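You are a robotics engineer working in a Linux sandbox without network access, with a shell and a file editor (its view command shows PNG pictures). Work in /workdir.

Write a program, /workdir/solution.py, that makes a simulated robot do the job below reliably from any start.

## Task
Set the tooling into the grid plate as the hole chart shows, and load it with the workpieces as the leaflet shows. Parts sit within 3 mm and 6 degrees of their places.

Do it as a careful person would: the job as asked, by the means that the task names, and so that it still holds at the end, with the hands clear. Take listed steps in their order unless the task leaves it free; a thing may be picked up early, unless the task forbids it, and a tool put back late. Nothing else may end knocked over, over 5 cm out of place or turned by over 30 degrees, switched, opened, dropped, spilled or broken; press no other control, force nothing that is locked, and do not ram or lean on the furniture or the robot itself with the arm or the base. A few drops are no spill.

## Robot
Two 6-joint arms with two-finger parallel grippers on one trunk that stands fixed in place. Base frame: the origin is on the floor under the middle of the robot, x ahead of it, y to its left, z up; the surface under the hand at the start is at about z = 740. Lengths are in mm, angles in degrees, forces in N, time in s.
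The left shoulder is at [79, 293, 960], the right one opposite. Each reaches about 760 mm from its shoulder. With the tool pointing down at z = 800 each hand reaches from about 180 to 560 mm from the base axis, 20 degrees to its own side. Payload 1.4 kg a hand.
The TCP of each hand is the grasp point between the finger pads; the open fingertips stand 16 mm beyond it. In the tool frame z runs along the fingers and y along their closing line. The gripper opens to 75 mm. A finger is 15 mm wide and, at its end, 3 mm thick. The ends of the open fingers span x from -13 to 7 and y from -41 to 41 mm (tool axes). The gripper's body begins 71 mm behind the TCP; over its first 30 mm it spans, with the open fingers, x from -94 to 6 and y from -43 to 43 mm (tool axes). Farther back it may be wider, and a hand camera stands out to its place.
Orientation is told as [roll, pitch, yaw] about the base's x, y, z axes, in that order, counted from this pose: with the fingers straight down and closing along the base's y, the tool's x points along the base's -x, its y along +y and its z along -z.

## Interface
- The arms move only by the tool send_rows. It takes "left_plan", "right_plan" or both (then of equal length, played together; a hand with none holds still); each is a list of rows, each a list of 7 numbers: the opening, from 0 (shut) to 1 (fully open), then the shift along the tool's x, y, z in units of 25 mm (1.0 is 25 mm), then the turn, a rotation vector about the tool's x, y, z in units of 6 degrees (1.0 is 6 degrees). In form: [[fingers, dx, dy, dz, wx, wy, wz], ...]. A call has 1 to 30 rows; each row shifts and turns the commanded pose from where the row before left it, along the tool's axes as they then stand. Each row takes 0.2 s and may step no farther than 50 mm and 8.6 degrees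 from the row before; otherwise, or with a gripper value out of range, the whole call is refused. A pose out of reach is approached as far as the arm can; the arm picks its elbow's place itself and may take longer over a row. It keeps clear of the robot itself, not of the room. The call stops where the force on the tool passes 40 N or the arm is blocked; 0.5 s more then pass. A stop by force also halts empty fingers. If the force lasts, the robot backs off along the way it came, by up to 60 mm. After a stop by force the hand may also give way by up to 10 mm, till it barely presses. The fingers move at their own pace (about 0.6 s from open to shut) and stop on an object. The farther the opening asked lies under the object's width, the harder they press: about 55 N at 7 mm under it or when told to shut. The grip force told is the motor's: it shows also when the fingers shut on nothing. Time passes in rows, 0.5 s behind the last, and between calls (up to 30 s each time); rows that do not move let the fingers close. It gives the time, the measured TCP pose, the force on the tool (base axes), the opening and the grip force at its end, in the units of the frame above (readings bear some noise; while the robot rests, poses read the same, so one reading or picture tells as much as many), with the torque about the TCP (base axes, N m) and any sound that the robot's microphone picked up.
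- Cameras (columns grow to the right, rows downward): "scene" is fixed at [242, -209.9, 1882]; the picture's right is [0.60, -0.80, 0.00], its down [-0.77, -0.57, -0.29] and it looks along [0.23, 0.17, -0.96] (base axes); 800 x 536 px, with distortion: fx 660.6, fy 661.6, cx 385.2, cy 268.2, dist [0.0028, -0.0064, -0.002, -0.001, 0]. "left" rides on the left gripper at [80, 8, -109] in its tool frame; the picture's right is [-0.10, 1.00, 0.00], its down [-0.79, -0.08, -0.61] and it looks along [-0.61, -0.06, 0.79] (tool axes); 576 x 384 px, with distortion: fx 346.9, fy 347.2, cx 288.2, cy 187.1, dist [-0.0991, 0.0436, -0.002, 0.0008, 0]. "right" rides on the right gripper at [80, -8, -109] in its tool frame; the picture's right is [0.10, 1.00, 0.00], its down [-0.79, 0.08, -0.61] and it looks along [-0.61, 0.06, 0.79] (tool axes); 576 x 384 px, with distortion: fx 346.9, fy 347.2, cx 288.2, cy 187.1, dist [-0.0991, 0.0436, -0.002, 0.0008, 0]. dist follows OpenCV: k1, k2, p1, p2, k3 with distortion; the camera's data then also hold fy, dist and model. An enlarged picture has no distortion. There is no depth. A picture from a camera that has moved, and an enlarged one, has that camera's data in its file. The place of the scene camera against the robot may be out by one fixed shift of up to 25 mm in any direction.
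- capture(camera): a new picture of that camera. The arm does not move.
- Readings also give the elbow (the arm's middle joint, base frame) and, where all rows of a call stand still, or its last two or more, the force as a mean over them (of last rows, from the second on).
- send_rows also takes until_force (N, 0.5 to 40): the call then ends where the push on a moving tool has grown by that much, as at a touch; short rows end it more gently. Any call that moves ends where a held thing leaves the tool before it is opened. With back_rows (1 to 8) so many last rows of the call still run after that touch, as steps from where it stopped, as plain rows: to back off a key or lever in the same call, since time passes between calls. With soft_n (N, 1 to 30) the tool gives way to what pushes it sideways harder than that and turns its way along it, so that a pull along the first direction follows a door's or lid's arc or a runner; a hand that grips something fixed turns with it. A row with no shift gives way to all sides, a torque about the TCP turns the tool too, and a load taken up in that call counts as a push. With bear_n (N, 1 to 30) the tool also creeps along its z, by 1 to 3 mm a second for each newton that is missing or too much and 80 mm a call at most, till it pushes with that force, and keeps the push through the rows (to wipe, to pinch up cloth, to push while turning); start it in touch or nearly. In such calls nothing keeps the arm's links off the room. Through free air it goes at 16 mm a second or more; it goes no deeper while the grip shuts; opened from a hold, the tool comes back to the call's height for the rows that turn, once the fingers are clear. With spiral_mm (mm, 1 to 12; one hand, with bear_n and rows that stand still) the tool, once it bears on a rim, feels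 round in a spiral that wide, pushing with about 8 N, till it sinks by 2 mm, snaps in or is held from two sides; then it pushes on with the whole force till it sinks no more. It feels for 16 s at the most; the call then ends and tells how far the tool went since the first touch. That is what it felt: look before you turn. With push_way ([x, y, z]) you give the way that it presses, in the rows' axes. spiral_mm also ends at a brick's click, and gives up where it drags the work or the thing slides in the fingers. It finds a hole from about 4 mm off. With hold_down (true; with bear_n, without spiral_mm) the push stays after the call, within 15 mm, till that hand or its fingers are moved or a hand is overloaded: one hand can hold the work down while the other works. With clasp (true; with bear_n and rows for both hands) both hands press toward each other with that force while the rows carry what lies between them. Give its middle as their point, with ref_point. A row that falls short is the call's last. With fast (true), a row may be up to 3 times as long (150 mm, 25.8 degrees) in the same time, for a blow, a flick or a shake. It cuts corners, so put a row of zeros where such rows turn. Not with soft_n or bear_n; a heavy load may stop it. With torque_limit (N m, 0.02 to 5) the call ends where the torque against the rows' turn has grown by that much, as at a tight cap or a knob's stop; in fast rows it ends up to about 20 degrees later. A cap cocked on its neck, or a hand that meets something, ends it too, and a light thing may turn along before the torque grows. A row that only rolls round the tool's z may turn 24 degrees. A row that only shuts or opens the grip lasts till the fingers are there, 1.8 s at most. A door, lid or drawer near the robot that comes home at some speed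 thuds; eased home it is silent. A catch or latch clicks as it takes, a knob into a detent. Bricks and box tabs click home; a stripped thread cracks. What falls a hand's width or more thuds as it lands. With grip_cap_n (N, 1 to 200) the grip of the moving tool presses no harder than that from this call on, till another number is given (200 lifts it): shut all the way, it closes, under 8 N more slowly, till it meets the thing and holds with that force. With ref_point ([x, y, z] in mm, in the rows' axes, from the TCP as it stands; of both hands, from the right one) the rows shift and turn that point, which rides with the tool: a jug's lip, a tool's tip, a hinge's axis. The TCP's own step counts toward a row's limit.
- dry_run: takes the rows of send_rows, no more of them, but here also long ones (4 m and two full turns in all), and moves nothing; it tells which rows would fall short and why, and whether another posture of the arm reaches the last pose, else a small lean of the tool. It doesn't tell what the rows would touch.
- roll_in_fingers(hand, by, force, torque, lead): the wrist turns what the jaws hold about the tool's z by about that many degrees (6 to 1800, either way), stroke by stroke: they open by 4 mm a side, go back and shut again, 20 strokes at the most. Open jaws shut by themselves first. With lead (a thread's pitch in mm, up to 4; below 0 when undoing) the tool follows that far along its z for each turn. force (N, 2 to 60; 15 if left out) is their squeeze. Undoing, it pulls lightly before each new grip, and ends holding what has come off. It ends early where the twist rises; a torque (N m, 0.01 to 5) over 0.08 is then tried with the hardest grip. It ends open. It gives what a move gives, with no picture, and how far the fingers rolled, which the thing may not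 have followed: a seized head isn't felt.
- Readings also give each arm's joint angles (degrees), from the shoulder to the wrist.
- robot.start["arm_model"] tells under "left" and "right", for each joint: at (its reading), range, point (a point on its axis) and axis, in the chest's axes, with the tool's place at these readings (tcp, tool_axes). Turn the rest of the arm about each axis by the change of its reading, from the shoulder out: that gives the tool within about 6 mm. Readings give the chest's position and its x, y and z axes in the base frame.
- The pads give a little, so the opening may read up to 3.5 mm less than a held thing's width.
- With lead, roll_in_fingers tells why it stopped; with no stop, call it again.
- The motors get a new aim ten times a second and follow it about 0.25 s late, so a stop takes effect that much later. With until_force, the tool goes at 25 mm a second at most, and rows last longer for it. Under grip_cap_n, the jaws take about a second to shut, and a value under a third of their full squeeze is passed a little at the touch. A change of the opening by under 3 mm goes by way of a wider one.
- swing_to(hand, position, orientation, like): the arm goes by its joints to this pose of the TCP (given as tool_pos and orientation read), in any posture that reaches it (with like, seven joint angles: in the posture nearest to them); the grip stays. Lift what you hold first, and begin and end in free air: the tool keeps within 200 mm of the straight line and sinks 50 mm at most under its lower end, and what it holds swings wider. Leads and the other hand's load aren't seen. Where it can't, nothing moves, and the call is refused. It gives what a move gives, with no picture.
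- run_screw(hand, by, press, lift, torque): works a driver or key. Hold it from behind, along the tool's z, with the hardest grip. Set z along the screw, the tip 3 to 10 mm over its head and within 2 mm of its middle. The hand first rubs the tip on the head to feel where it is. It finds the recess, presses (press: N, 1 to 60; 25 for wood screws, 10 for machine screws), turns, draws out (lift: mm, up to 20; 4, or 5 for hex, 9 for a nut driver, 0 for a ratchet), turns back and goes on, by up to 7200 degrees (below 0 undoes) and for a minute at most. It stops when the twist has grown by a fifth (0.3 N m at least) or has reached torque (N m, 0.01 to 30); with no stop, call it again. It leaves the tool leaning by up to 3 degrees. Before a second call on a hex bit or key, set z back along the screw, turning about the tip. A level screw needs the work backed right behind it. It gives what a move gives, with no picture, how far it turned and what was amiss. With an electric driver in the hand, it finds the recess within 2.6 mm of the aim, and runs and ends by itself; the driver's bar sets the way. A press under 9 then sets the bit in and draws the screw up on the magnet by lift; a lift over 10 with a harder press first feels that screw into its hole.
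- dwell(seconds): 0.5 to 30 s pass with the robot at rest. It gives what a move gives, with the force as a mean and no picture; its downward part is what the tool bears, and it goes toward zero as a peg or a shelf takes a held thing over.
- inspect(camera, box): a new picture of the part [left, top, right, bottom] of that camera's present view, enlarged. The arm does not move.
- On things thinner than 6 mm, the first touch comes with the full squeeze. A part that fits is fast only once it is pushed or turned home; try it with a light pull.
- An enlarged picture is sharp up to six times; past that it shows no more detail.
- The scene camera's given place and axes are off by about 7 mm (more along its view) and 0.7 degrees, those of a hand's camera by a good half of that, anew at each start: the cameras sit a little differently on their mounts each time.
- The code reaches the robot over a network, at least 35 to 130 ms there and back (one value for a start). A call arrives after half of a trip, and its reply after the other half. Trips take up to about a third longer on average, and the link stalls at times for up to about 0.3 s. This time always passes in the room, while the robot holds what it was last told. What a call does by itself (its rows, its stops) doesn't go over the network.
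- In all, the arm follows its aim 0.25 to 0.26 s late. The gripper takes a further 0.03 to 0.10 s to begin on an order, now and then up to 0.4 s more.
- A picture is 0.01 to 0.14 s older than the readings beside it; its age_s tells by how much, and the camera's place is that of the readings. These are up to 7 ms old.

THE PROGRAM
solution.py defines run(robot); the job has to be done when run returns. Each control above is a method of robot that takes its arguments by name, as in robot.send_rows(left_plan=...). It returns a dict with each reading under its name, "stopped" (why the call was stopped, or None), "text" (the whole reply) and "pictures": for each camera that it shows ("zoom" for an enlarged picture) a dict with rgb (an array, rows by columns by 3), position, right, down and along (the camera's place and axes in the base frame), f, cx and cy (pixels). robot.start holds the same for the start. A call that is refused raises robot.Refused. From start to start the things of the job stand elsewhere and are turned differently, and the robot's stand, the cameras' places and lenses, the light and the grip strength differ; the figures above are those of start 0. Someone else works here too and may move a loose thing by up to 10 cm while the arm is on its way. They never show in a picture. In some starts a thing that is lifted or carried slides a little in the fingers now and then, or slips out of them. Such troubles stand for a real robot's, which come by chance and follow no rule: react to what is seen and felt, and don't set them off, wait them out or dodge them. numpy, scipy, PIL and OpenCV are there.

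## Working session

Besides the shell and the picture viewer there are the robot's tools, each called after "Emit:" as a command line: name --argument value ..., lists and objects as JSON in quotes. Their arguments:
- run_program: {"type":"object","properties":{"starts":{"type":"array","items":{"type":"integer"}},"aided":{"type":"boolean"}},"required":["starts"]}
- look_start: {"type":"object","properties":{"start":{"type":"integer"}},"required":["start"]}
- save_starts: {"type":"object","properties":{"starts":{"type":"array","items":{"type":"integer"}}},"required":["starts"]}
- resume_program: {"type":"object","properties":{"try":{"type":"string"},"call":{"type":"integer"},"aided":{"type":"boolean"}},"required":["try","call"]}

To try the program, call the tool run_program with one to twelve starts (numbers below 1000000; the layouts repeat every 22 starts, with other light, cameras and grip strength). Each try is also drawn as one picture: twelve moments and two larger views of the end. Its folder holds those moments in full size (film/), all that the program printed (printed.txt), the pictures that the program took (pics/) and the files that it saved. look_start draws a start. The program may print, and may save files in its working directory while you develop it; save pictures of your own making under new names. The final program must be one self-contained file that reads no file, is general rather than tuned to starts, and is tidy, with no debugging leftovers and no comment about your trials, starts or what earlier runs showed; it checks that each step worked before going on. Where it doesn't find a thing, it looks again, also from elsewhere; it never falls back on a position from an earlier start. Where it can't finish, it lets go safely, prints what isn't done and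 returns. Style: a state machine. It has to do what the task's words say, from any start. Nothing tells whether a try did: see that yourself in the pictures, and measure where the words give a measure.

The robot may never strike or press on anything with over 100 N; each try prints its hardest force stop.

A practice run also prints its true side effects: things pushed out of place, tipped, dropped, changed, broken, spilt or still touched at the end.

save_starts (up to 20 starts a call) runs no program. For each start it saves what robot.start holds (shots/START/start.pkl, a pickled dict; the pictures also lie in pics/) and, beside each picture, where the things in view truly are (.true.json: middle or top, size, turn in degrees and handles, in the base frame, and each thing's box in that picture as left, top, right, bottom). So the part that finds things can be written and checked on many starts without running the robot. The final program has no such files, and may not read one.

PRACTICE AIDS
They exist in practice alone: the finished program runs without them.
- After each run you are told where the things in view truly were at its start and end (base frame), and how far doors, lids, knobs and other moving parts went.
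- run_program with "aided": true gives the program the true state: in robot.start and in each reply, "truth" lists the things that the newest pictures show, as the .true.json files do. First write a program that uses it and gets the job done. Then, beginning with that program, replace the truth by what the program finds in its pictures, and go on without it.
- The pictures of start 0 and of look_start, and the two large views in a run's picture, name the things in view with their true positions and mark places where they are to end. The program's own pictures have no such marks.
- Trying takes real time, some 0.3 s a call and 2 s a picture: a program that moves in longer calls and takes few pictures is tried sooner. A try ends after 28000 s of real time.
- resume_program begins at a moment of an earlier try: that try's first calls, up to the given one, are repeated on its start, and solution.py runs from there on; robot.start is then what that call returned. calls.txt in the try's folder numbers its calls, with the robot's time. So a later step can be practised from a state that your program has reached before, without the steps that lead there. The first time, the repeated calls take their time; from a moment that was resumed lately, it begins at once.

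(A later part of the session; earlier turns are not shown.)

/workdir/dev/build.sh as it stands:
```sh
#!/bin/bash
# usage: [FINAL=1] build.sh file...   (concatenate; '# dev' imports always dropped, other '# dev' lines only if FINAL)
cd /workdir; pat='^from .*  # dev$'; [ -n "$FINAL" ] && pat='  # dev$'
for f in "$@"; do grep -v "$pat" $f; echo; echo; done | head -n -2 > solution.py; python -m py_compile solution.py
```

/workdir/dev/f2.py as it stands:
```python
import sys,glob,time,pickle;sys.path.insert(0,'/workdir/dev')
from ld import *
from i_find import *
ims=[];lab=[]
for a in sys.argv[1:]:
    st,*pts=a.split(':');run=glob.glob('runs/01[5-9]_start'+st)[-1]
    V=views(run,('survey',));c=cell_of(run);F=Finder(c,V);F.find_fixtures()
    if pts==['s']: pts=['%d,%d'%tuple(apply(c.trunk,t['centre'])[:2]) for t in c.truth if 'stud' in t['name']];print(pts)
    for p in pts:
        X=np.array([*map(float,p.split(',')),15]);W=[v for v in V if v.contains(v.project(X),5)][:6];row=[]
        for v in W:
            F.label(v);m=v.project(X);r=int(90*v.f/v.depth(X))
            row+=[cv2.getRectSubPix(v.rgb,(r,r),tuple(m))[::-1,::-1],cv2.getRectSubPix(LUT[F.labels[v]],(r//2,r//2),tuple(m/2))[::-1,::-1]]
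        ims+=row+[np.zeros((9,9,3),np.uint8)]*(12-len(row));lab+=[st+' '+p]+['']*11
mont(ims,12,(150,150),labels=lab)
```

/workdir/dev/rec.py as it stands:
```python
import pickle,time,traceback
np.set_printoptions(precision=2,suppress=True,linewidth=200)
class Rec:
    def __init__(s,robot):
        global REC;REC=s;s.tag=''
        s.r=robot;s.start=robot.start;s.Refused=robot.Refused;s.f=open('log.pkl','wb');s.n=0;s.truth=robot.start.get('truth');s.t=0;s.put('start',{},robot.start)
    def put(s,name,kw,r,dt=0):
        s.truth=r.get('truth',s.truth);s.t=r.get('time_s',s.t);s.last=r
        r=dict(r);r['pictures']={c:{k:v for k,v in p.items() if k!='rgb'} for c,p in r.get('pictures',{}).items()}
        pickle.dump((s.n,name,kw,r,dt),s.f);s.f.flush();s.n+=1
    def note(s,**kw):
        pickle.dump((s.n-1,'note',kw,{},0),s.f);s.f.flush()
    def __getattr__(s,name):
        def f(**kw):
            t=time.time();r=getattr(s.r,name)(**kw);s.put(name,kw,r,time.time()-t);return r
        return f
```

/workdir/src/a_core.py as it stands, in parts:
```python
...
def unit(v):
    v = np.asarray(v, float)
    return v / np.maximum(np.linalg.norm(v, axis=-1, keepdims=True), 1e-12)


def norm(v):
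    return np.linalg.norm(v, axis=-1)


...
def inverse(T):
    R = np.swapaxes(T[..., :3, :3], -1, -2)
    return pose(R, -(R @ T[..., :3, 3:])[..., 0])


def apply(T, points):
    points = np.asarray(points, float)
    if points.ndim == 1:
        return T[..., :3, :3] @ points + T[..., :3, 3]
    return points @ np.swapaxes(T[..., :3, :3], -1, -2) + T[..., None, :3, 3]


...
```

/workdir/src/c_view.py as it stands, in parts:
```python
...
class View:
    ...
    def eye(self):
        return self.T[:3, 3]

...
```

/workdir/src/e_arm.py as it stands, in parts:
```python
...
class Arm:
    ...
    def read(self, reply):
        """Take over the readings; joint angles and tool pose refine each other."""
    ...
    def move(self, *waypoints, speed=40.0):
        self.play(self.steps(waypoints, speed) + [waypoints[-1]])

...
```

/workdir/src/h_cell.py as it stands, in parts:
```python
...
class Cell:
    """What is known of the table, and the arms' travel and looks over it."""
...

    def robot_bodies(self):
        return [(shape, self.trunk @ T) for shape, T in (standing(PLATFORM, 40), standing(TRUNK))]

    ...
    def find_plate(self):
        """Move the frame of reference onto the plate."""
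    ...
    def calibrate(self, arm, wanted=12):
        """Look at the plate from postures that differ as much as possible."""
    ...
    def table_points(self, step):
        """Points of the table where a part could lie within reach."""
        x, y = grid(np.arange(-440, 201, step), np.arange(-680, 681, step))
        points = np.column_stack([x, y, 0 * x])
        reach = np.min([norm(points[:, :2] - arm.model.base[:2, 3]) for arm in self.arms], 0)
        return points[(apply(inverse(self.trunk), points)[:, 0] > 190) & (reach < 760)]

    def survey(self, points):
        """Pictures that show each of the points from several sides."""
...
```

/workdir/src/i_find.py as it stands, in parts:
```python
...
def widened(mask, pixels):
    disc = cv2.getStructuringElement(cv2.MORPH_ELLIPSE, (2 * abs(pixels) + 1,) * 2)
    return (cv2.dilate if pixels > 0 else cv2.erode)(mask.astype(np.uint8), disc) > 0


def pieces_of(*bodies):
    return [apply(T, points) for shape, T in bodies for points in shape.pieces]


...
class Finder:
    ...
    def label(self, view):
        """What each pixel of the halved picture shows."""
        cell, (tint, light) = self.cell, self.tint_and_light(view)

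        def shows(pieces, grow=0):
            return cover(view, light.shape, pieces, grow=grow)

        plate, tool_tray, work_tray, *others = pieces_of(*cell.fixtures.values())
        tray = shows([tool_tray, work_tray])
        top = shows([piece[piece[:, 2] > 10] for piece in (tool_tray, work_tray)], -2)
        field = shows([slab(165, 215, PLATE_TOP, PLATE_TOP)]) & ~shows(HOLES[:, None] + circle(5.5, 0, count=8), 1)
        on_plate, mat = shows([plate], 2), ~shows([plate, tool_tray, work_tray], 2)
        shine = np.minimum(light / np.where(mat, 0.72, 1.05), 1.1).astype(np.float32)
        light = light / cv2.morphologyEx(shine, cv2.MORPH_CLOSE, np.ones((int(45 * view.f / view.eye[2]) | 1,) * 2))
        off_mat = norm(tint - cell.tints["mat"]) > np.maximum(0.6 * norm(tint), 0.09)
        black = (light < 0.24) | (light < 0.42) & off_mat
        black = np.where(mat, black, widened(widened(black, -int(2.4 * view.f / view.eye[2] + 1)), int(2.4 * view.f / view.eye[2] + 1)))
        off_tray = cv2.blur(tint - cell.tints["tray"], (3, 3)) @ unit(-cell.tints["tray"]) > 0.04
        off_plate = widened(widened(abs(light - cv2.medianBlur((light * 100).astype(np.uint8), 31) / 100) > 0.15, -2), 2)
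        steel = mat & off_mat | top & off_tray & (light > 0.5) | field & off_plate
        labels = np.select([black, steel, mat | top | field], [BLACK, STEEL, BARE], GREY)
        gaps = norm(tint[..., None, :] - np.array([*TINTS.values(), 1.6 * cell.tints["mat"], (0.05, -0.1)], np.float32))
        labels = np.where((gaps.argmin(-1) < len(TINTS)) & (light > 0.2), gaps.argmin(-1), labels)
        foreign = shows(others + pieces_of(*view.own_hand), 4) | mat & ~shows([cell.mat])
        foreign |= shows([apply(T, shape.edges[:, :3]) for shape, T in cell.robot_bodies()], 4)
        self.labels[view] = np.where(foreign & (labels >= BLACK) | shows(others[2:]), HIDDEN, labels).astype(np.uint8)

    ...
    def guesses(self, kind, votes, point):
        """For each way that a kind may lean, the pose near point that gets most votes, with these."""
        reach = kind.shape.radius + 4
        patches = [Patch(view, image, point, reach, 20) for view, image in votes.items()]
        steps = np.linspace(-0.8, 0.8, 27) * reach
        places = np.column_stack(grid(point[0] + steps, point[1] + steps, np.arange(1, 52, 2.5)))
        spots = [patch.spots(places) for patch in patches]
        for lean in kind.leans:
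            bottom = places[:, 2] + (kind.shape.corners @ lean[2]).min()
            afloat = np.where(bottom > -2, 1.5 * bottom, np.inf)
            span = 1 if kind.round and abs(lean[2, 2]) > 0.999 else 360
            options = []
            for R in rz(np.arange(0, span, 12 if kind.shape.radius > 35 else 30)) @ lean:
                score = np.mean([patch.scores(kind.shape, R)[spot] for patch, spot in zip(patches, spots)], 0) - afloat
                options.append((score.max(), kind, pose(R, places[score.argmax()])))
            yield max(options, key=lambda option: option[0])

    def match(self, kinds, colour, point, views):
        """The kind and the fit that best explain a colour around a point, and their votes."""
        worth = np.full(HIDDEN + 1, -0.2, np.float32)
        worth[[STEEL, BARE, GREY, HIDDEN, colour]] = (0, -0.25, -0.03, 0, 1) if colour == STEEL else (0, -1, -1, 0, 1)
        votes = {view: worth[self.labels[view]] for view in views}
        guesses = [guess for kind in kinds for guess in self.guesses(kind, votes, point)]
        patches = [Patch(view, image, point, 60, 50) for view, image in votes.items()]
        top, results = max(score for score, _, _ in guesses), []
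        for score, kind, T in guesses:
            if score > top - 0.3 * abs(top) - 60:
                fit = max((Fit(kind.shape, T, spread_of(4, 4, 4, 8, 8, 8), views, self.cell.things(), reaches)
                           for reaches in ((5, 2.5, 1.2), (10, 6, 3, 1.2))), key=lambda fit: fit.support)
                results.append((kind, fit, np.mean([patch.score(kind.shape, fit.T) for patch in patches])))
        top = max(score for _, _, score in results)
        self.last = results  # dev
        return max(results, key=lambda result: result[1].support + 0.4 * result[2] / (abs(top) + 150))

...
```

View /tmp/m.png

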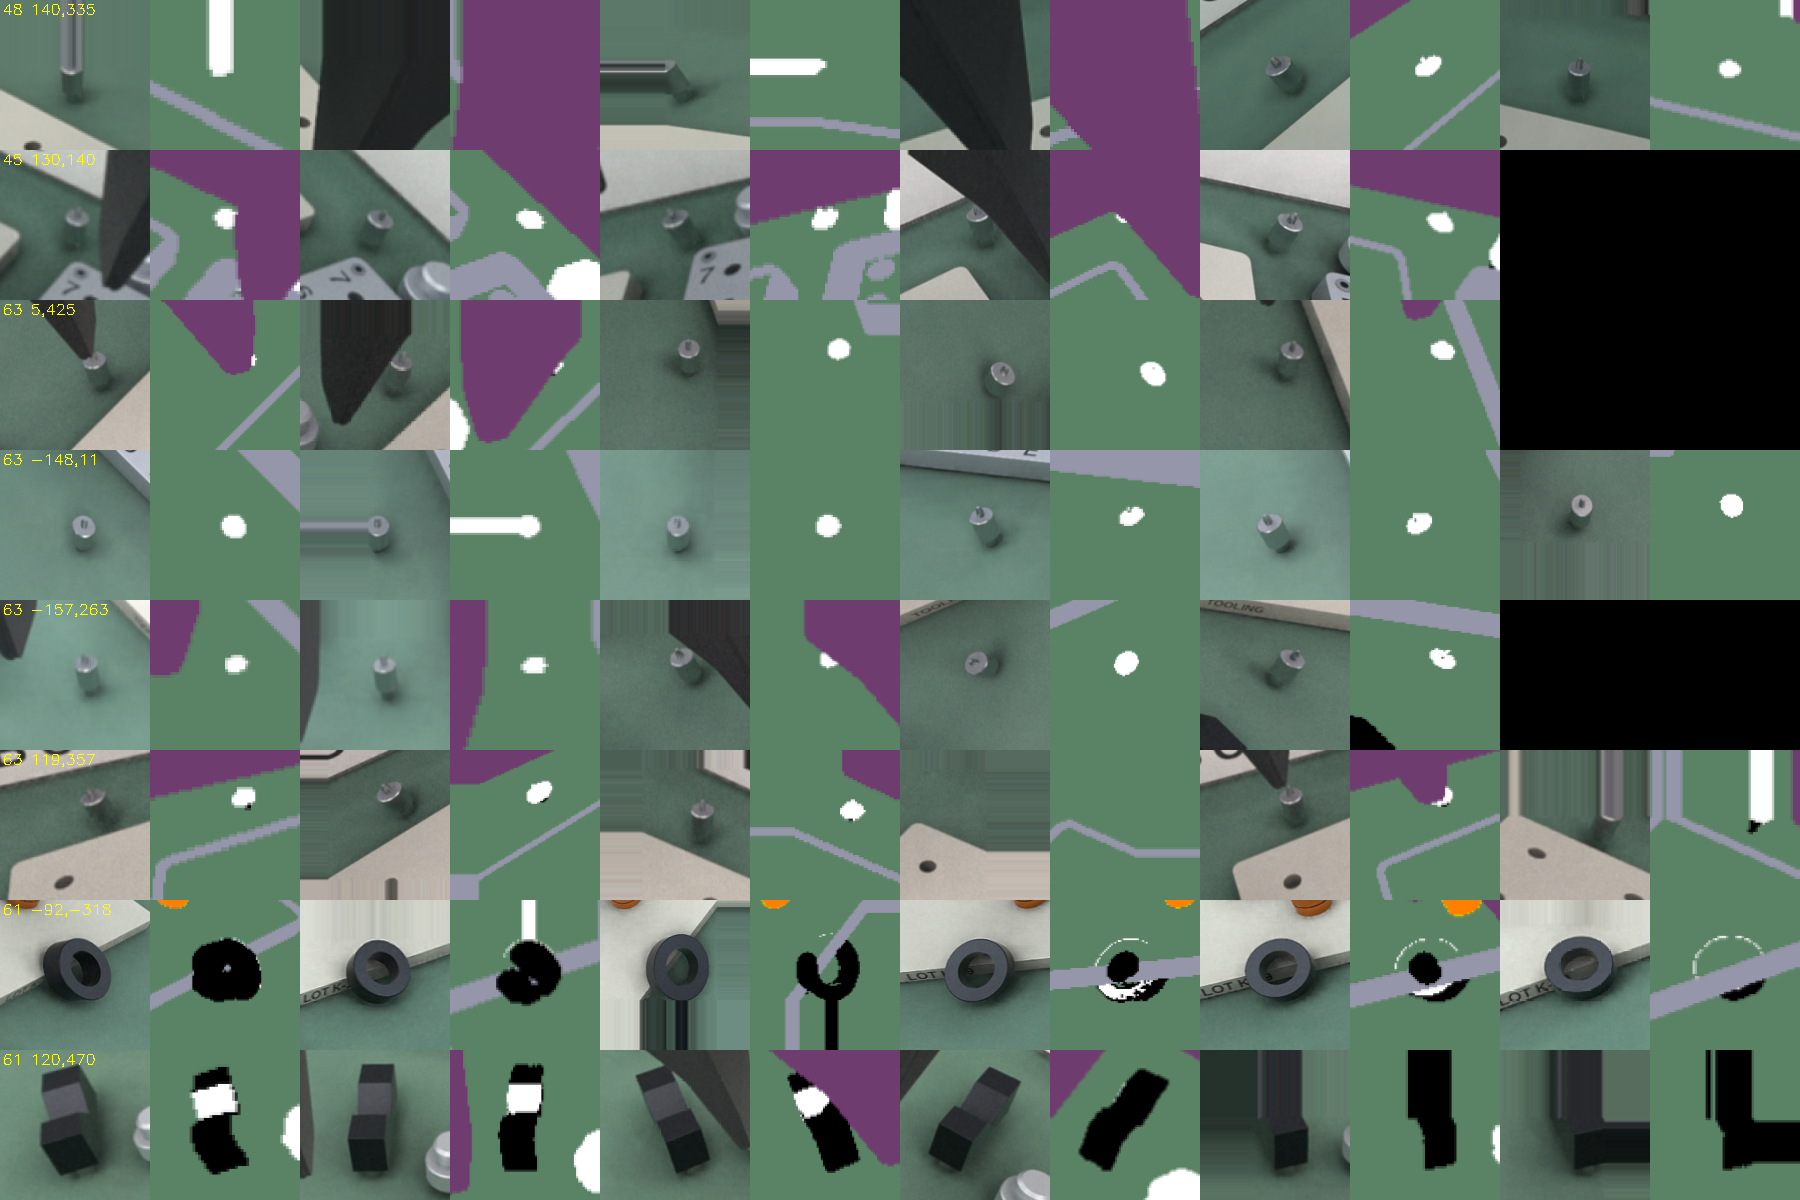

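```bash
cd /workdir && python - <<'E'
s=open('src/i_find.py').read()
a=s.index("        off_mat = norm(");b=s.index("        labels = np.select(")
s=s[:a]+'''        off_mat = norm(tint - cell.tints["mat"]) > np.maximum(0.6 * norm(tint), 0.09)
        off_tray = cv2.blur(tint - cell.tints["tray"], (3, 3)) @ unit(-cell.tints["tray"]) > 0.04
        off_plate = opened(abs(light - cv2.medianBlur((light * 100).astype(np.uint8), 31) / 100) > 0.15, 2)
        black = (light < 0.24) | (light < 0.54) & np.where(top, off_tray, off_mat)
        black = np.where(on_plate, opened(black, int(2.4 * view.f / view.eye[2] + 1)), opened(black, 1))
        steel = mat & off_mat | top & off_tray | field & off_plate
'''+s[b:]
s=s.replace("        tray = shows([tool_tray, work_tray])\n","")
s=s.replace("""        for lean in kind.leans:
            bottom = places[:, 2] + (kind.shape.corners @ lean[2]).min()
            afloat = np.where(bottom > -2, 1.5 * bottom, np.inf)
""","""        ground = self.cell.ground(places)
        for lean in kind.leans:
            bottom = places[:, 2] + (kind.shape.corners @ lean[2]).min()
            afloat = np.where(bottom > -3, 0.5 * bottom + 4 * np.minimum(abs(bottom), abs(bottom - ground)), np.inf)
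""")
s=s.replace("(0, -0.25, -0.03, 0, 1)","(0, -0.18, -0.03, 0, 1)").replace("(0, -1, -1, 0, 1)","(0.2, -1, -0.7, 0, 1)")
open('src/i_find.py','w').write(s)
s=open('src/h_cell.py').read()
s=s.replace('''    def robot_bodies(self):''','''    def ground(self, points):
        """Height of the table, the plate or a tray under each point."""
        heights = np.zeros(points.shape[:-1])
        for shape, T in list(self.fixtures.values())[:3]:
            over = (abs(apply(inverse(T), points)[..., :2]) < shape.half[:2]).all(-1)
            heights = np.where(over, shape.pieces[0][:, 2].max() + T[2, 3], heights)
        return heights

    def robot_bodies(self):''')
open('src/h_cell.py','w').write(s)
E
export OMP_NUM_THREADS=1; python dev/f1.py 44 45 47 48 50 51 52 > /tmp/a.txt & python dev/f1.py 55 57 61 62 63 65 > /tmp/b.txt; wait; cat /tmp/a.txt /tmp/b.txt
```

```text
Traceback (most recent call last):
  File "/workdir/dev/f1.py", line 11, in <module>
    P=F.find(K,c.table_points(4));dt=time.time()-t;hit=set();Y=np.array([p.T[:3,3] for p in P[:13]]);I=norm(X-Y[:,None]).argmin(1)
  File "/workdir/src/i_find.py", line 173, in find
    self.label(view)
    ~~~~~~~~~~^^^^^^
  File "/workdir/src/i_find.py", line 101, in label
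    off_plate = opened(abs(light - cv2.medianBlur((light * 100).astype(np.uint8), 31) / 100) > 0.15, 2)
                ^^^^^^
NameError: name 'opened' is not defined. Did you mean: 'open'?
Traceback (most recent call last):
  File "/workdir/dev/f1.py", line 11, in <module>
    P=F.find(K,c.table_points(4));dt=time.time()-t;hit=set();Y=np.array([p.T[:3,3] for p in P[:13]]);I=norm(X-Y[:,None]).argmin(1)
  File "/workdir/src/i_find.py", line 173, in find
    self.label(view)
    ~~~~~~~~~~^^^^^^
  File "/workdir/src/i_find.py", line 101, in label
    off_plate = opened(abs(light - cv2.medianBlur((light * 100).astype(np.uint8), 31) / 100) > 0.15, 2)
                ^^^^^^
NameError: name 'opened' is not defined. Did you mean: 'open'?
```

```bash
cd /workdir && python - <<'E'
s=open('src/i_find.py').read()
s=s.replace('''def pieces_of(''','''def opened(mask, pixels):
    return widened(widened(mask, -pixels), pixels)


def pieces_of(''')
open('src/i_find.py','w').write(s)
E
export OMP_NUM_THREADS=1; python dev/f1.py 44 45 47 48 50 51 52 > /tmp/a.txt & python dev/f1.py 55 57 61 62 63 65 > /tmp/b.txt; wait; cat /tmp/a.txt /tmp/b.txt
cat > dev/e11.py <<'E'
def run(robot):
    c=Cell(Rec(robot))
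    for a in c.arms: a.move(a.parked)
    print(c.find_plate(),[c.calibrate(a) for a in c.arms],REC.t,time.process_time())
    REC.note(tag='models',m={a.side:dict(a.model.__dict__) for a in c.arms})
    REC.tag='survey';V=c.survey(c.table_points(30));print(len(V),REC.t,time.process_time())
E
dev/build.sh src/[a-h]_*.py dev/rec.py dev/e11.py
```

```text
44 14s 16 16 rms [0.63 0.57 1.01] scale 1.0006 missed []
45 16s 17 17 rms [0.84 0.75 1.64] scale 1.0025 missed ['black ring']
  BAD black ring [ 111. -408.    3.] sup 0.76 gain 614 tilt 1/0 d [ 3. -2. -4.] views 4
47 16s 16 21 rms [0.96 0.97 1.38] scale 1.0025 missed ['stud']
48 15s 15 20 rms [0.59 0.46 1.29] scale 1.0004 missed []
  BAD stud [ -72. -115.    5.] sup 0.68 gain -13 tilt 52/0 d [  1.  45. -17.] views 4
50 12s 17 18 rms [0.98 0.59 1.32] scale 1.0005 missed []
51 12s 16 16 rms [0.88 0.86 1.36] scale 1.0010 missed []
  ok shaft [ 103. -467.   15.] sup 0.57 gain 1652 tilt 92/0 d [ 2. -3.  3.] views 2
52 12s 17 19 rms [1.12 1.16 1.53] scale 1.0032 missed ['stud']
  BAD stud [136. 453.  16.] sup 0.65 gain 66 tilt 1/0 d [-5.  2.  0.] views 3
55 14s 17 19 rms [0.79 0.98 1.12] scale 1.0027 missed []
57 15s 18 18 rms [0.99 0.57 1.13] scale 1.0015 missed []
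61 16s 13 21 rms [1.5  1.45 1.87] scale 1.0038 missed ['shaft', 'stud', 'stud', 'stud', 'stud']
62 15s 19 22 rms [0.89 0.66 1.36] scale 1.0012 missed []
  BAD shaft [ 162. -215.   18.] sup 0.51 gain 549 tilt 92/110 d [7. 0. 6.] views 3
  BAD shaft [ 173. -216.   16.] sup 0.46 gain 1 tilt 90/110 d [17. -1.  4.] views 2
  BAD shaft [ 161. -215.   18.] sup 0.52 gain 0 tilt 91/110 d [ 6. -0.  6.] views 2
  BAD shaft [ 161. -215.   17.] sup 0.53 gain 27 tilt 89/110 d [5. 0. 5.] views 2
63 12s 18 18 rms [0.69 0.82 1.71] scale 1.0019 missed []
65 16s 16 18 rms [1.02 0.43 1.3 ] scale 0.9999 missed []
```

Emit:
run_program --starts '[46,49,53,54,56,58,59,60,64]' --aided true

```text
start 46: the program ran to its end; ended at 178 s after 147 calls; force stops 0; side effects: none; picture: runs/017_start46/film.png
truly, at the start (base frame, mm): vee block middle [474.0, 247.0, 758.0], turned 171.0 degrees; vee block middle [590.0, 241.0, 758.0], turned -124.0 degrees; stepped shaft middle [615.0, -439.0, 764.0], turned -83.0 degrees; support stud middle [372.0, -268.0, 756.0], turned -135.0 degrees; support stud middle [320.0, 0.0, 756.0], turned 173.0 degrees; support stud middle [527.0, 245.0, 756.0], turned 164.0 degrees; support stud middle [379.0, 105.0, 756.0], turned 56.0 degrees; blank nameplate middle [555.0, -541.0, 761.0], turned -83.0 degrees; ring mandrel middle [317.0, -137.0, 757.0], turned -71.0 degrees; brass bearing ring middle [449.0, -589.0, 754.0], turned -81.0 degrees; ring mandrel middle [643.0, -190.0, 757.0], turned -168.0 degrees; black bearing ring middle [387.0, -186.0, 747.0], turned -14.0 degrees; knob nest middle [487.0, -19.0, 759.0], turned -92.0 degrees; green knob middle [389.0, -465.0, 750.0], turned -113.0 degrees; blue knob middle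 [387.0, -525.0, 750.0], turned -47.0 degrees; orange knob middle [642.0, -308.0, 750.0], turned -78.0 degrees
truly, at the end (base frame, mm): vee block middle [474.0, 247.0, 758.0], turned 171.0 degrees; vee block middle [590.0, 241.0, 758.0], turned -124.0 degrees; stepped shaft middle [615.0, -439.0, 764.0], turned -83.0 degrees; support stud middle [372.0, -268.0, 756.0], turned -135.0 degrees; support stud middle [320.0, 0.0, 756.0], turned 173.0 degrees; support stud middle [527.0, 245.0, 756.0], turned 164.0 degrees; support stud middle [379.0, 105.0, 756.0], turned 56.0 degrees; blank nameplate middle [555.0, -541.0, 761.0], turned -83.0 degrees; ring mandrel middle [317.0, -137.0, 757.0], turned -71.0 degrees; brass bearing ring middle [449.0, -589.0, 754.0], turned -81.0 degrees; ring mandrel middle [643.0, -190.0, 757.0], turned -168.0 degrees; black bearing ring middle [387.0, -186.0, 747.0], turned -14.0 degrees; knob nest middle [487.0, -19.0, 759.0], turned -92.0 degrees; green knob middle [389.0, -465.0, 750.0], turned -113.0 degrees; blue knob middle [387.0, -525.0, 750.0], turned -47.0 degrees; orange knob middle [642.0, -308.0, 750.0], turned -78.0 degrees
calibrated 12 12
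calibrated 12 12
True [True, True] 96.6 7.706614173
60 178.2 12.672896945

start 49: the program ran to its end; ended at 171 s after 143 calls; force stops 0; side effects: none; picture: runs/017_start49/film.png
truly, at the start (base frame, mm): vee block middle [331.0, 230.0, 758.0], turned 70.0 degrees; vee block middle [345.0, 467.0, 758.0], turned 95.0 degrees; stepped shaft middle [546.0, -406.0, 752.0], turned 161.0 degrees; support stud middle [680.0, 251.0, 756.0], turned 58.0 degrees; support stud middle [646.0, 506.0, 756.0], turned 42.0 degrees; support stud middle [667.0, 375.0, 756.0], turned 72.0 degrees; support stud middle [364.0, 378.0, 756.0], turned 74.0 degrees; blank nameplate middle [530.0, -242.0, 761.0], turned -90.0 degrees; ring mandrel middle [628.0, 212.0, 757.0], turned -62.0 degrees; brass bearing ring middle [654.0, -208.0, 747.0], turned -176.0 degrees; ring mandrel middle [318.0, 283.0, 757.0], turned -85.0 degrees; black bearing ring middle [379.0, -63.0, 747.0], turned -86.0 degrees; knob nest middle [482.0, 294.0, 759.0], turned -90.0 degrees; green knob middle [376.0, 11.0, 750.0], turned -76.0 degrees; blue knob middle [432.0, -114.0, 762.0], turned 53.0 degrees; orange knob middle [382.0, -297.0, 750.0], turned 52.0 degrees
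truly, at the end (base frame, mm): vee block middle [331.0, 230.0, 758.0], turned 70.0 degrees; vee block middle [345.0, 467.0, 758.0], turned 95.0 degrees; stepped shaft middle [546.0, -406.0, 752.0], turned 161.0 degrees; support stud middle [680.0, 251.0, 756.0], turned 58.0 degrees; support stud middle [646.0, 506.0, 756.0], turned 42.0 degrees; support stud middle [667.0, 375.0, 756.0], turned 72.0 degrees; support stud middle [364.0, 378.0, 756.0], turned 74.0 degrees; blank nameplate middle [530.0, -242.0, 761.0], turned -90.0 degrees; ring mandrel middle [628.0, 212.0, 757.0], turned -62.0 degrees; brass bearing ring middle [654.0, -208.0, 747.0], turned -176.0 degrees; ring mandrel middle [318.0, 283.0, 757.0], turned -85.0 degrees; black bearing ring middle [379.0, -63.0, 747.0], turned -86.0 degrees; knob nest middle [482.0, 294.0, 759.0], turned -90.0 degrees; green knob middle [376.0, 11.0, 750.0], turned -76.0 degrees; blue knob middle [432.0, -114.0, 762.0], turned 53.0 degrees; orange knob middle [382.0, -297.0, 750.0], turned 52.0 degrees
calibrated 12 12
calibrated 12 12
True [True, True] 92.8 7.626681268
60 171.2 12.409687153

start 53: the program ran to its end; ended at 168 s after 143 calls; force stops 0; side effects: none; picture: runs/017_start53/film.png
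truly, at the start (base frame, mm): vee block middle [373.0, 217.0, 758.0], turned -65.0 degrees; vee block middle [725.0, 40.0, 758.0], turned 29.0 degrees; stepped shaft middle [626.0, -520.0, 752.0], turned -172.0 degrees; support stud middle [498.0, 375.0, 756.0], turned -45.0 degrees; support stud middle [568.0, 345.0, 746.0], turned 179.0 degrees; support stud middle [454.0, 157.0, 756.0], turned -15.0 degrees; support stud middle [350.0, -51.0, 756.0], turned -31.0 degrees; blank nameplate middle [573.0, -422.0, 761.0], turned -85.0 degrees; ring mandrel middle [675.0, 384.0, 757.0], turned -48.0 degrees; brass bearing ring middle [536.0, -303.0, 759.0], turned -25.0 degrees; ring mandrel middle [468.0, -161.0, 757.0], turned -87.0 degrees; black bearing ring middle [487.0, -526.0, 747.0], turned -76.0 degrees; knob nest middle [505.0, 66.0, 752.0], turned 0.0 degrees; green knob middle [427.0, -238.0, 750.0], turned 80.0 degrees; blue knob middle [704.0, -338.0, 750.0], turned -109.0 degrees; orange knob middle [715.0, -472.0, 750.0], turned -10.0 degrees
truly, at the end (base frame, mm): vee block middle [373.0, 217.0, 758.0], turned -65.0 degrees; vee block middle [725.0, 40.0, 758.0], turned 29.0 degrees; stepped shaft middle [626.0, -520.0, 752.0], turned -172.0 degrees; support stud middle [498.0, 375.0, 756.0], turned -45.0 degrees; support stud middle [568.0, 345.0, 746.0], turned 179.0 degrees; support stud middle [454.0, 157.0, 756.0], turned -15.0 degrees; support stud middle [350.0, -51.0, 756.0], turned -31.0 degrees; blank nameplate middle [573.0, -422.0, 761.0], turned -85.0 degrees; ring mandrel middle [675.0, 384.0, 757.0], turned -48.0 degrees; brass bearing ring middle [536.0, -303.0, 759.0], turned -25.0 degrees; ring mandrel middle [468.0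, -161.0, 757.0], turned -87.0 degrees; black bearing ring middle [487.0, -526.0, 747.0], turned -76.0 degrees; knob nest middle [505.0, 66.0, 752.0], turned 0.0 degrees; green knob middle [427.0, -238.0, 750.0], turned 80.0 degrees; blue knob middle [704.0, -338.0, 750.0], turned -109.0 degrees; orange knob middle [715.0, -472.0, 750.0], turned -10.0 degrees
calibrated 12 12
calibrated 12 12
True [True, True] 91.0 7.39045621
60 168.1 12.11164448

start 54: the program ran to its end; ended at 193 s after 144 calls; force stops 0; side effects: none; picture: runs/017_start54/film.png
truly, at the start (base frame, mm): vee block middle [470.0, 338.0, 758.0], turned 21.0 degrees; vee block middle [667.0, 15.0, 758.0], turned -172.0 degrees; stepped shaft middle [330.0, -358.0, 752.0], turned -146.0 degrees; support stud middle [335.0, 60.0, 756.0], turned 112.0 degrees; support stud middle [401.0, -35.0, 756.0], turned 174.0 degrees; support stud middle [627.0, 3.0, 756.0], turned -11.0 degrees; support stud middle [417.0, 298.0, 756.0], turned -64.0 degrees; blank nameplate middle [530.0, -442.0, 761.0], turned -90.0 degrees; ring mandrel middle [653.0, 232.0, 757.0], turned -132.0 degrees; brass bearing ring middle [405.0, -485.0, 747.0], turned 148.0 degrees; ring mandrel middle [297.0, -113.0, 757.0], turned 82.0 degrees; black bearing ring middle [379.0, -85.0, 747.0], turned -37.0 degrees; knob nest middle [250.0, 43.0, 752.0], turned -81.0 degrees; green knob middle [655.0, -369.0, 750.0], turned 49.0 degrees; blue knob middle [588.0, -529.0, 750.0], turned 53.0 degrees; orange knob middle [653.0, -561.0, 750.0], turned 143.0 degrees
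truly, at the end (base frame, mm): vee block middle [470.0, 338.0, 758.0], turned 21.0 degrees; vee block middle [667.0, 15.0, 758.0], turned -172.0 degrees; stepped shaft middle [330.0, -358.0, 752.0], turned -146.0 degrees; support stud middle [335.0, 60.0, 756.0], turned 112.0 degrees; support stud middle [401.0, -35.0, 756.0], turned 174.0 degrees; support stud middle [627.0, 3.0, 756.0], turned -11.0 degrees; support stud middle [417.0, 298.0, 756.0], turned -64.0 degrees; blank nameplate middle [530.0, -442.0, 761.0], turned -90.0 degrees; ring mandrel middle [653.0, 232.0, 757.0], turned -132.0 degrees; brass bearing ring middle [405.0, -485.0, 747.0], turned 148.0 degrees; ring mandrel middle [297.0, -113.0, 757.0], turned 82.0 degrees; black bearing ring middle [379.0, -85.0, 747.0], turned -37.0 degrees; knob nest middle [250.0, 43.0, 752.0], turned -81.0 degrees; green knob middle [655.0, -369.0, 750.0], turned 49.0 degrees; blue knob middle [588.0, -529.0, 750.0], turned 53.0 degrees; orange knob middle [653.0, -561.0, 750.0], turned 143.0 degrees
calibrated 12 12
calibrated 12 12
True [True, True] 104.0 7.659873016
60 192.5 12.625671266

start 56: the program ran to its end; ended at 173 s after 143 calls; force stops 0; side effects: none; picture: runs/017_start56/film.png
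truly, at the start (base frame, mm): vee block middle [660.0, 343.0, 758.0], turned 153.0 degrees; vee block middle [602.0, 540.0, 758.0], turned 36.0 degrees; stepped shaft middle [481.0, -364.0, 752.0], turned -12.0 degrees; support stud middle [305.0, 345.0, 756.0], turned -58.0 degrees; support stud middle [652.0, 163.0, 756.0], turned 169.0 degrees; support stud middle [507.0, 495.0, 756.0], turned -42.0 degrees; support stud middle [444.0, 202.0, 756.0], turned 87.0 degrees; blank nameplate middle [555.0, -223.0, 761.0], turned -83.0 degrees; ring mandrel middle [528.0, 554.0, 757.0], turned -45.0 degrees; brass bearing ring middle [654.0, -222.0, 759.0], turned 156.0 degrees; ring mandrel middle [375.0, 202.0, 757.0], turned 167.0 degrees; black bearing ring middle [459.0, -70.0, 758.0], turned -2.0 degrees; knob nest middle [353.0, 72.0, 752.0], turned 58.0 degrees; green knob middle [372.0, -79.0, 750.0], turned 131.0 degrees; blue knob middle [632.0, -168.0, 762.0], turned -139.0 degrees; orange knob middle [401.0, -193.0, 750.0], turned -10.0 degrees
truly, at the end (base frame, mm): vee block middle [660.0, 343.0, 758.0], turned 153.0 degrees; vee block middle [602.0, 540.0, 758.0], turned 36.0 degrees; stepped shaft middle [481.0, -364.0, 752.0], turned -12.0 degrees; support stud middle [305.0, 345.0, 756.0], turned -58.0 degrees; support stud middle [652.0, 163.0, 756.0], turned 169.0 degrees; support stud middle [507.0, 495.0, 756.0], turned -42.0 degrees; support stud middle [444.0, 202.0, 756.0], turned 87.0 degrees; blank nameplate middle [555.0, -223.0, 761.0], turned -83.0 degrees; ring mandrel middle [528.0, 554.0, 757.0], turned -45.0 degrees; brass bearing ring middle [654.0, -222.0, 759.0], turned 156.0 degrees; ring mandrel middle [375.0, 202.0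, 757.0], turned 167.0 degrees; black bearing ring middle [459.0, -70.0, 758.0], turned -2.0 degrees; knob nest middle [353.0, 72.0, 752.0], turned 58.0 degrees; green knob middle [372.0, -79.0, 750.0], turned 131.0 degrees; blue knob middle [632.0, -168.0, 762.0], turned -139.0 degrees; orange knob middle [401.0, -193.0, 750.0], turned -10.0 degrees
calibrated 12 12
calibrated 12 12
True [True, True] 96.3 7.328008038
60 172.7 10.995633806

start 58: the program ran to its end; ended at 165 s after 143 calls; force stops 0; side effects: none; picture: runs/017_start58/film.png
truly, at the start (base frame, mm): vee block middle [572.0, 159.0, 758.0], turned 77.0 degrees; vee block middle [536.0, 467.0, 758.0], turned 41.0 degrees; stepped shaft middle [508.0, -187.0, 764.0], turned -24.0 degrees; support stud middle [383.0, 199.0, 756.0], turned -48.0 degrees; support stud middle [448.0, 251.0, 756.0], turned -32.0 degrees; support stud middle [431.0, 100.0, 756.0], turned -39.0 degrees; support stud middle [451.0, 146.0, 756.0], turned -96.0 degrees; blank nameplate middle [580.0, -292.0, 761.0], turned -90.0 degrees; ring mandrel middle [662.0, 453.0, 757.0], turned 133.0 degrees; brass bearing ring middle [633.0, -375.0, 755.0], turned 167.0 degrees; ring mandrel middle [731.0, -67.0, 757.0], turned -174.0 degrees; black bearing ring middle [438.0, -108.0, 747.0], turned -135.0 degrees; knob nest middle [378.0, 343.0, 752.0], turned -143.0 degrees; green knob middle [558.0, -386.0, 750.0], turned 173.0 degrees; blue knob middle [500.0, -291.0, 762.0], turned -40.0 degrees; orange knob middle [418.0, -305.0, 750.0], turned -110.0 degrees
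truly, at the end (base frame, mm): vee block middle [572.0, 159.0, 758.0], turned 77.0 degrees; vee block middle [536.0, 467.0, 758.0], turned 41.0 degrees; stepped shaft middle [508.0, -187.0, 764.0], turned -24.0 degrees; support stud middle [383.0, 199.0, 756.0], turned -48.0 degrees; support stud middle [448.0, 251.0, 756.0], turned -32.0 degrees; support stud middle [431.0, 100.0, 756.0], turned -39.0 degrees; support stud middle [451.0, 146.0, 756.0], turned -96.0 degrees; blank nameplate middle [580.0, -292.0, 761.0], turned -90.0 degrees; ring mandrel middle [662.0, 453.0, 757.0], turned 133.0 degrees; brass bearing ring middle [633.0, -375.0, 755.0], turned 167.0 degrees; ring mandrel middle [731.0, -67.0, 757.0], turned -174.0 degrees; black bearing ring middle [438.0, -108.0, 747.0], turned -135.0 degrees; knob nest middle [378.0, 343.0, 752.0], turned -143.0 degrees; green knob middle [558.0, -386.0, 750.0], turned 173.0 degrees; blue knob middle [500.0, -291.0, 762.0], turned -40.0 degrees; orange knob middle [418.0, -305.0, 750.0], turned -110.0 degrees
calibrated 12 12
calibrated 12 12
True [True, True] 91.7 7.362300677
60 165.3 12.191709675

start 59: the program ran to its end; ended at 178 s after 143 calls; force stops 0; side effects: none; picture: runs/017_start59/film.png
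truly, at the start (base frame, mm): vee block middle [368.0, 220.0, 758.0], turned -4.0 degrees; vee block middle [561.0, 374.0, 758.0], turned -68.0 degrees; stepped shaft middle [713.0, -363.0, 752.0], turned -74.0 degrees; support stud middle [709.0, -48.0, 756.0], turned -49.0 degrees; support stud middle [482.0, 383.0, 756.0], turned -60.0 degrees; support stud middle [305.0, 70.0, 756.0], turned -35.0 degrees; support stud middle [421.0, 138.0, 756.0], turned -80.0 degrees; blank nameplate middle [580.0, -388.0, 761.0], turned -89.0 degrees; ring mandrel middle [467.0, -122.0, 757.0], turned -38.0 degrees; brass bearing ring middle [412.0, -362.0, 747.0], turned -116.0 degrees; ring mandrel middle [636.0, 378.0, 757.0], turned 106.0 degrees; black bearing ring middle [482.0, -466.0, 755.0], turned -59.0 degrees; knob nest middle [445.0, 78.0, 755.0], turned -171.0 degrees; green knob middle [463.0, -261.0, 750.0], turned 75.0 degrees; blue knob middle [589.0, -252.0, 762.0], turned -143.0 degrees; orange knob middle [561.0, -512.0, 750.0], turned 59.0 degrees
truly, at the end (base frame, mm): vee block middle [368.0, 220.0, 758.0], turned -4.0 degrees; vee block middle [561.0, 374.0, 758.0], turned -68.0 degrees; stepped shaft middle [713.0, -363.0, 752.0], turned -74.0 degrees; support stud middle [709.0, -48.0, 756.0], turned -49.0 degrees; support stud middle [482.0, 383.0, 756.0], turned -60.0 degrees; support stud middle [305.0, 70.0, 756.0], turned -35.0 degrees; support stud middle [421.0, 138.0, 756.0], turned -80.0 degrees; blank nameplate middle [580.0, -388.0, 761.0], turned -89.0 degrees; ring mandrel middle [467.0, -122.0, 757.0], turned -38.0 degrees; brass bearing ring middle [412.0, -362.0, 747.0], turned -116.0 degrees; ring mandrel middle [636.0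, 378.0, 757.0], turned 106.0 degrees; black bearing ring middle [482.0, -466.0, 755.0], turned -59.0 degrees; knob nest middle [445.0, 78.0, 755.0], turned -171.0 degrees; green knob middle [463.0, -261.0, 750.0], turned 75.0 degrees; blue knob middle [589.0, -252.0, 762.0], turned -143.0 degrees; orange knob middle [561.0, -512.0, 750.0], turned 59.0 degrees
calibrated 12 12
calibrated 12 12
True [True, True] 100.7 7.363990176
60 177.5 12.545566266

start 60: the program ran to its end; ended at 181 s after 144 calls; force stops 0; side effects: none; picture: runs/017_start60/film.png
truly, at the start (base frame, mm): vee block middle [283.0, 387.0, 758.0], turned 114.0 degrees; vee block middle [294.0, 244.0, 758.0], turned 119.0 degrees; stepped shaft middle [504.0, -401.0, 752.0], turned 22.0 degrees; support stud middle [392.0, 276.0, 756.0], turned 173.0 degrees; support stud middle [699.0, 365.0, 756.0], turned -127.0 degrees; support stud middle [657.0, 319.0, 756.0], turned 178.0 degrees; support stud middle [673.0, 198.0, 756.0], turned 93.0 degrees; blank nameplate middle [560.0, -226.0, 761.0], turned -85.0 degrees; ring mandrel middle [583.0, 488.0, 757.0], turned 89.0 degrees; brass bearing ring middle [489.0, -70.0, 756.0], turned 40.0 degrees; ring mandrel middle [369.0, 202.0, 757.0], turned -169.0 degrees; black bearing ring middle [383.0, -74.0, 747.0], turned 116.0 degrees; knob nest middle [478.0, 558.0, 752.0], turned 162.0 degrees; green knob middle [377.0, 97.0, 750.0], turned 52.0 degrees; blue knob middle [456.0, -146.0, 762.0], turned -21.0 degrees; orange knob middle [679.0, -213.0, 752.0], turned -86.0 degrees
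truly, at the end (base frame, mm): vee block middle [283.0, 387.0, 758.0], turned 114.0 degrees; vee block middle [294.0, 244.0, 758.0], turned 119.0 degrees; stepped shaft middle [504.0, -401.0, 752.0], turned 22.0 degrees; support stud middle [392.0, 276.0, 756.0], turned 173.0 degrees; support stud middle [699.0, 365.0, 756.0], turned -127.0 degrees; support stud middle [657.0, 319.0, 756.0], turned 178.0 degrees; support stud middle [673.0, 198.0, 756.0], turned 93.0 degrees; blank nameplate middle [560.0, -226.0, 761.0], turned -85.0 degrees; ring mandrel middle [583.0, 488.0, 757.0], turned 89.0 degrees; brass bearing ring middle [489.0, -70.0, 756.0], turned 40.0 degrees; ring mandrel middle [369.0, 202.0, 757.0], turned -169.0 degrees; black bearing ring middle [383.0, -74.0, 747.0], turned 116.0 degrees; knob nest middle [478.0, 558.0, 752.0], turned 162.0 degrees; green knob middle [377.0, 97.0, 750.0], turned 52.0 degrees; blue knob middle [456.0, -146.0, 762.0], turned -21.0 degrees; orange knob middle [679.0, -213.0, 752.0], turned -86.0 degrees
calibrated 12 12
calibrated 12 12
True [True, True] 107.0 7.730046332
60 180.8 12.096308822

start 64: the program ran to its end; ended at 171 s after 143 calls; force stops 0; side effects: none; picture: runs/017_start64/film.png
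truly, at the start (base frame, mm): vee block middle [333.0, 222.0, 758.0], turned -122.0 degrees; vee block middle [563.0, 639.0, 758.0], turned -102.0 degrees; stepped shaft middle [661.0, 52.0, 752.0], turned 92.0 degrees; support stud middle [650.0, 295.0, 756.0], turned -105.0 degrees; support stud middle [396.0, 411.0, 746.0], turned 88.0 degrees; support stud middle [353.0, 332.0, 756.0], turned -152.0 degrees; support stud middle [281.0, 420.0, 756.0], turned -32.0 degrees; blank nameplate middle [510.0, -161.0, 761.0], turned -87.0 degrees; ring mandrel middle [358.0, 552.0, 757.0], turned -180.0 degrees; brass bearing ring middle [561.0, -253.0, 747.0], turned -165.0 degrees; ring mandrel middle [482.0, 593.0, 757.0], turned 53.0 degrees; black bearing ring middle [405.0, 86.0, 747.0], turned 5.0 degrees; knob nest middle [482.0, 394.0, 759.0], turned -90.0 degrees; green knob middle [554.0, -67.0, 762.0], turned -28.0 degrees; blue knob middle [490.0, 9.0, 750.0], turned -32.0 degrees; orange knob middle [496.0, -272.0, 750.0], turned 163.0 degrees
truly, at the end (base frame, mm): vee block middle [333.0, 222.0, 758.0], turned -122.0 degrees; vee block middle [563.0, 639.0, 758.0], turned -102.0 degrees; stepped shaft middle [661.0, 52.0, 752.0], turned 92.0 degrees; support stud middle [650.0, 295.0, 756.0], turned -105.0 degrees; support stud middle [396.0, 411.0, 746.0], turned 88.0 degrees; support stud middle [353.0, 332.0, 756.0], turned -152.0 degrees; support stud middle [281.0, 420.0, 756.0], turned -32.0 degrees; blank nameplate middle [510.0, -161.0, 761.0], turned -87.0 degrees; ring mandrel middle [358.0, 552.0, 757.0], turned -180.0 degrees; brass bearing ring middle [561.0, -253.0, 747.0], turned -165.0 degrees; ring mandrel middle [482.0,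 593.0, 757.0], turned 53.0 degrees; black bearing ring middle [405.0, 86.0, 747.0], turned 5.0 degrees; knob nest middle [482.0, 394.0, 759.0], turned -90.0 degrees; green knob middle [554.0, -67.0, 762.0], turned -28.0 degrees; blue knob middle [490.0, 9.0, 750.0], turned -32.0 degrees; orange knob middle [496.0, -272.0, 750.0], turned 163.0 degrees
calibrated 12 12
calibrated 12 12
True [True, True] 100.6 7.540638454
60 170.8 12.24995679
```

```bash
cd /workdir
export OMP_NUM_THREADS=1; python dev/f1.py 46 49 53 54 56 > /tmp/a.txt & python dev/f1.py 58 59 60 64 > /tmp/b.txt; wait; cat /tmp/a.txt /tmp/b.txt
cat > /tmp/t.py <<'E'
import sys;sys.argv=['',sys.argv[1]]
exec(open('/workdir/dev/f1.py').read())
for p,n,g,k,f,R in F.trace[9:]: print(k.name,p.round(),n,round(g),round(f.support,2),len(f.edges))
print([(t['name'],x.round()) for t,x in zip(c.truth,X) if 'st' in t['name']],c.tints)
E
python /tmp/t.py 61
```

```text
46 11s 15 21 rms [0.81 0.73 1.33] scale 1.0018 missed []
  BAD orange knob [113. -78.   8.] sup 0.61 gain 37 tilt 171/0 d [ 1.  0. -2.] views 4
49 11s 17 17 rms [1.23 0.61 1.42] scale 1.0023 missed []
53 13s 12 27 rms [0.67 1.47 1.44] scale 1.0044 missed ['stud', 'stud', 'stud', 'stud']
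  BAD knob nest [-67. 146.  10.] sup 0.45 gain 1959 tilt 34/33 d [ 7.  1. -2.] views 6
54 11s 16 19 rms [0.85 0.8  1.47] scale 1.0020 missed []
  BAD stud [ 159. -323.   18.] sup 0.53 gain 10 tilt 41/0 d [ 32. -85.   8.] views 2
56 12s 16 21 rms [0.79 0.48 1.14] scale 1.0003 missed []
58 11s 16 16 rms [0.74 0.4  1.1 ] scale 0.9998 missed ['knob nest']
  BAD knob nest [-198.  326.   20.] sup 0.47 gain 2527 tilt 179/0 d [3. 3. 8.] views 5
59 11s 12 25 rms [0.82 0.9  1.28] scale 1.0023 missed ['stud', 'stud', 'stud', 'stud']
60 12s 16 20 rms [0.96 1.26 2.08] scale 1.0027 missed ['stud']
  BAD stud [187. 301.  12.] sup 0.42 gain 72 tilt 48/0 d [19.  5. -4.] views 3
  BAD stud [ 89. 115.   7.] sup 0.56 gain 4 tilt 91/0 d [-54. -14.  -9.] views 2
64 13s 19 21 rms [0.86 1.   1.33] scale 1.0024 missed ['shaft']
  BAD shaft [ 139. -118.   19.] sup 0.45 gain 770 tilt 88/0 d [8. 1. 7.] views 3
  BAD shaft [ 137. -118.   15.] sup 0.55 gain 155 tilt 95/0 d [6. 1. 3.] views 4
  BAD shaft [ 135. -119.   23.] sup 0.48 gain -2 tilt 82/0 d [ 4. -0. 11.] views 3
61 9s 13 21 rms [1.5  1.45 1.87] scale 1.0038 missed ['shaft', 'stud', 'stud', 'stud', 'stud']
mandrel [ 80. 420.  25.] 121 731 0.8 5
mandrel [132. 256.  16.] 120 865 0.8 3
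shaft [-405. -356.   35.] 53 1460 0.36 2
shaft [-409. -592.   34.] 48 1994 0.21 3
shaft [-410. -568.   34.] 46 1902 0.22 3
shaft [-410. -600.   16.] 45 2297 0.21 3
shaft [-410. -572.   16.] 44 2151 0.22 3
shaft [-402. -100.   34.] 42 1001 0.39 1
shaft [-406. -330.   16.] 34 398 0.23 1
shaft [-410. -588.   16.] 33 2216 0.22 3
shaft [-410. -612.   15.] 32 2377 0.22 3
shaft [-410. -603.   32.] 29 2101 0.21 3
[('stepped shaft', array([ 168., -183.,   12.])), ('support stud', array([-50., 472.,  16.])), ('support stud', array([ 40., 137.,  16.])), ('support stud', array([-240.,  399.,   16.])), ('support stud', array([-224.,  438.,   16.])), ('knob nest', array([-163.,  348.,   12.]))] {'mat': array([-0.23, -0.15]), 'tray': array([ 0.03, -0.09])}
```

```bash
cd /workdir && sed -i 's/r=int(90\*/r=int(150*/' dev/f2.py && python dev/f2.py 61:-405,-356:-409,-580 46:113,-78 58:-198,326 64:135,-118 53:-67,146 60:170,297
```

```text
(no output)
```

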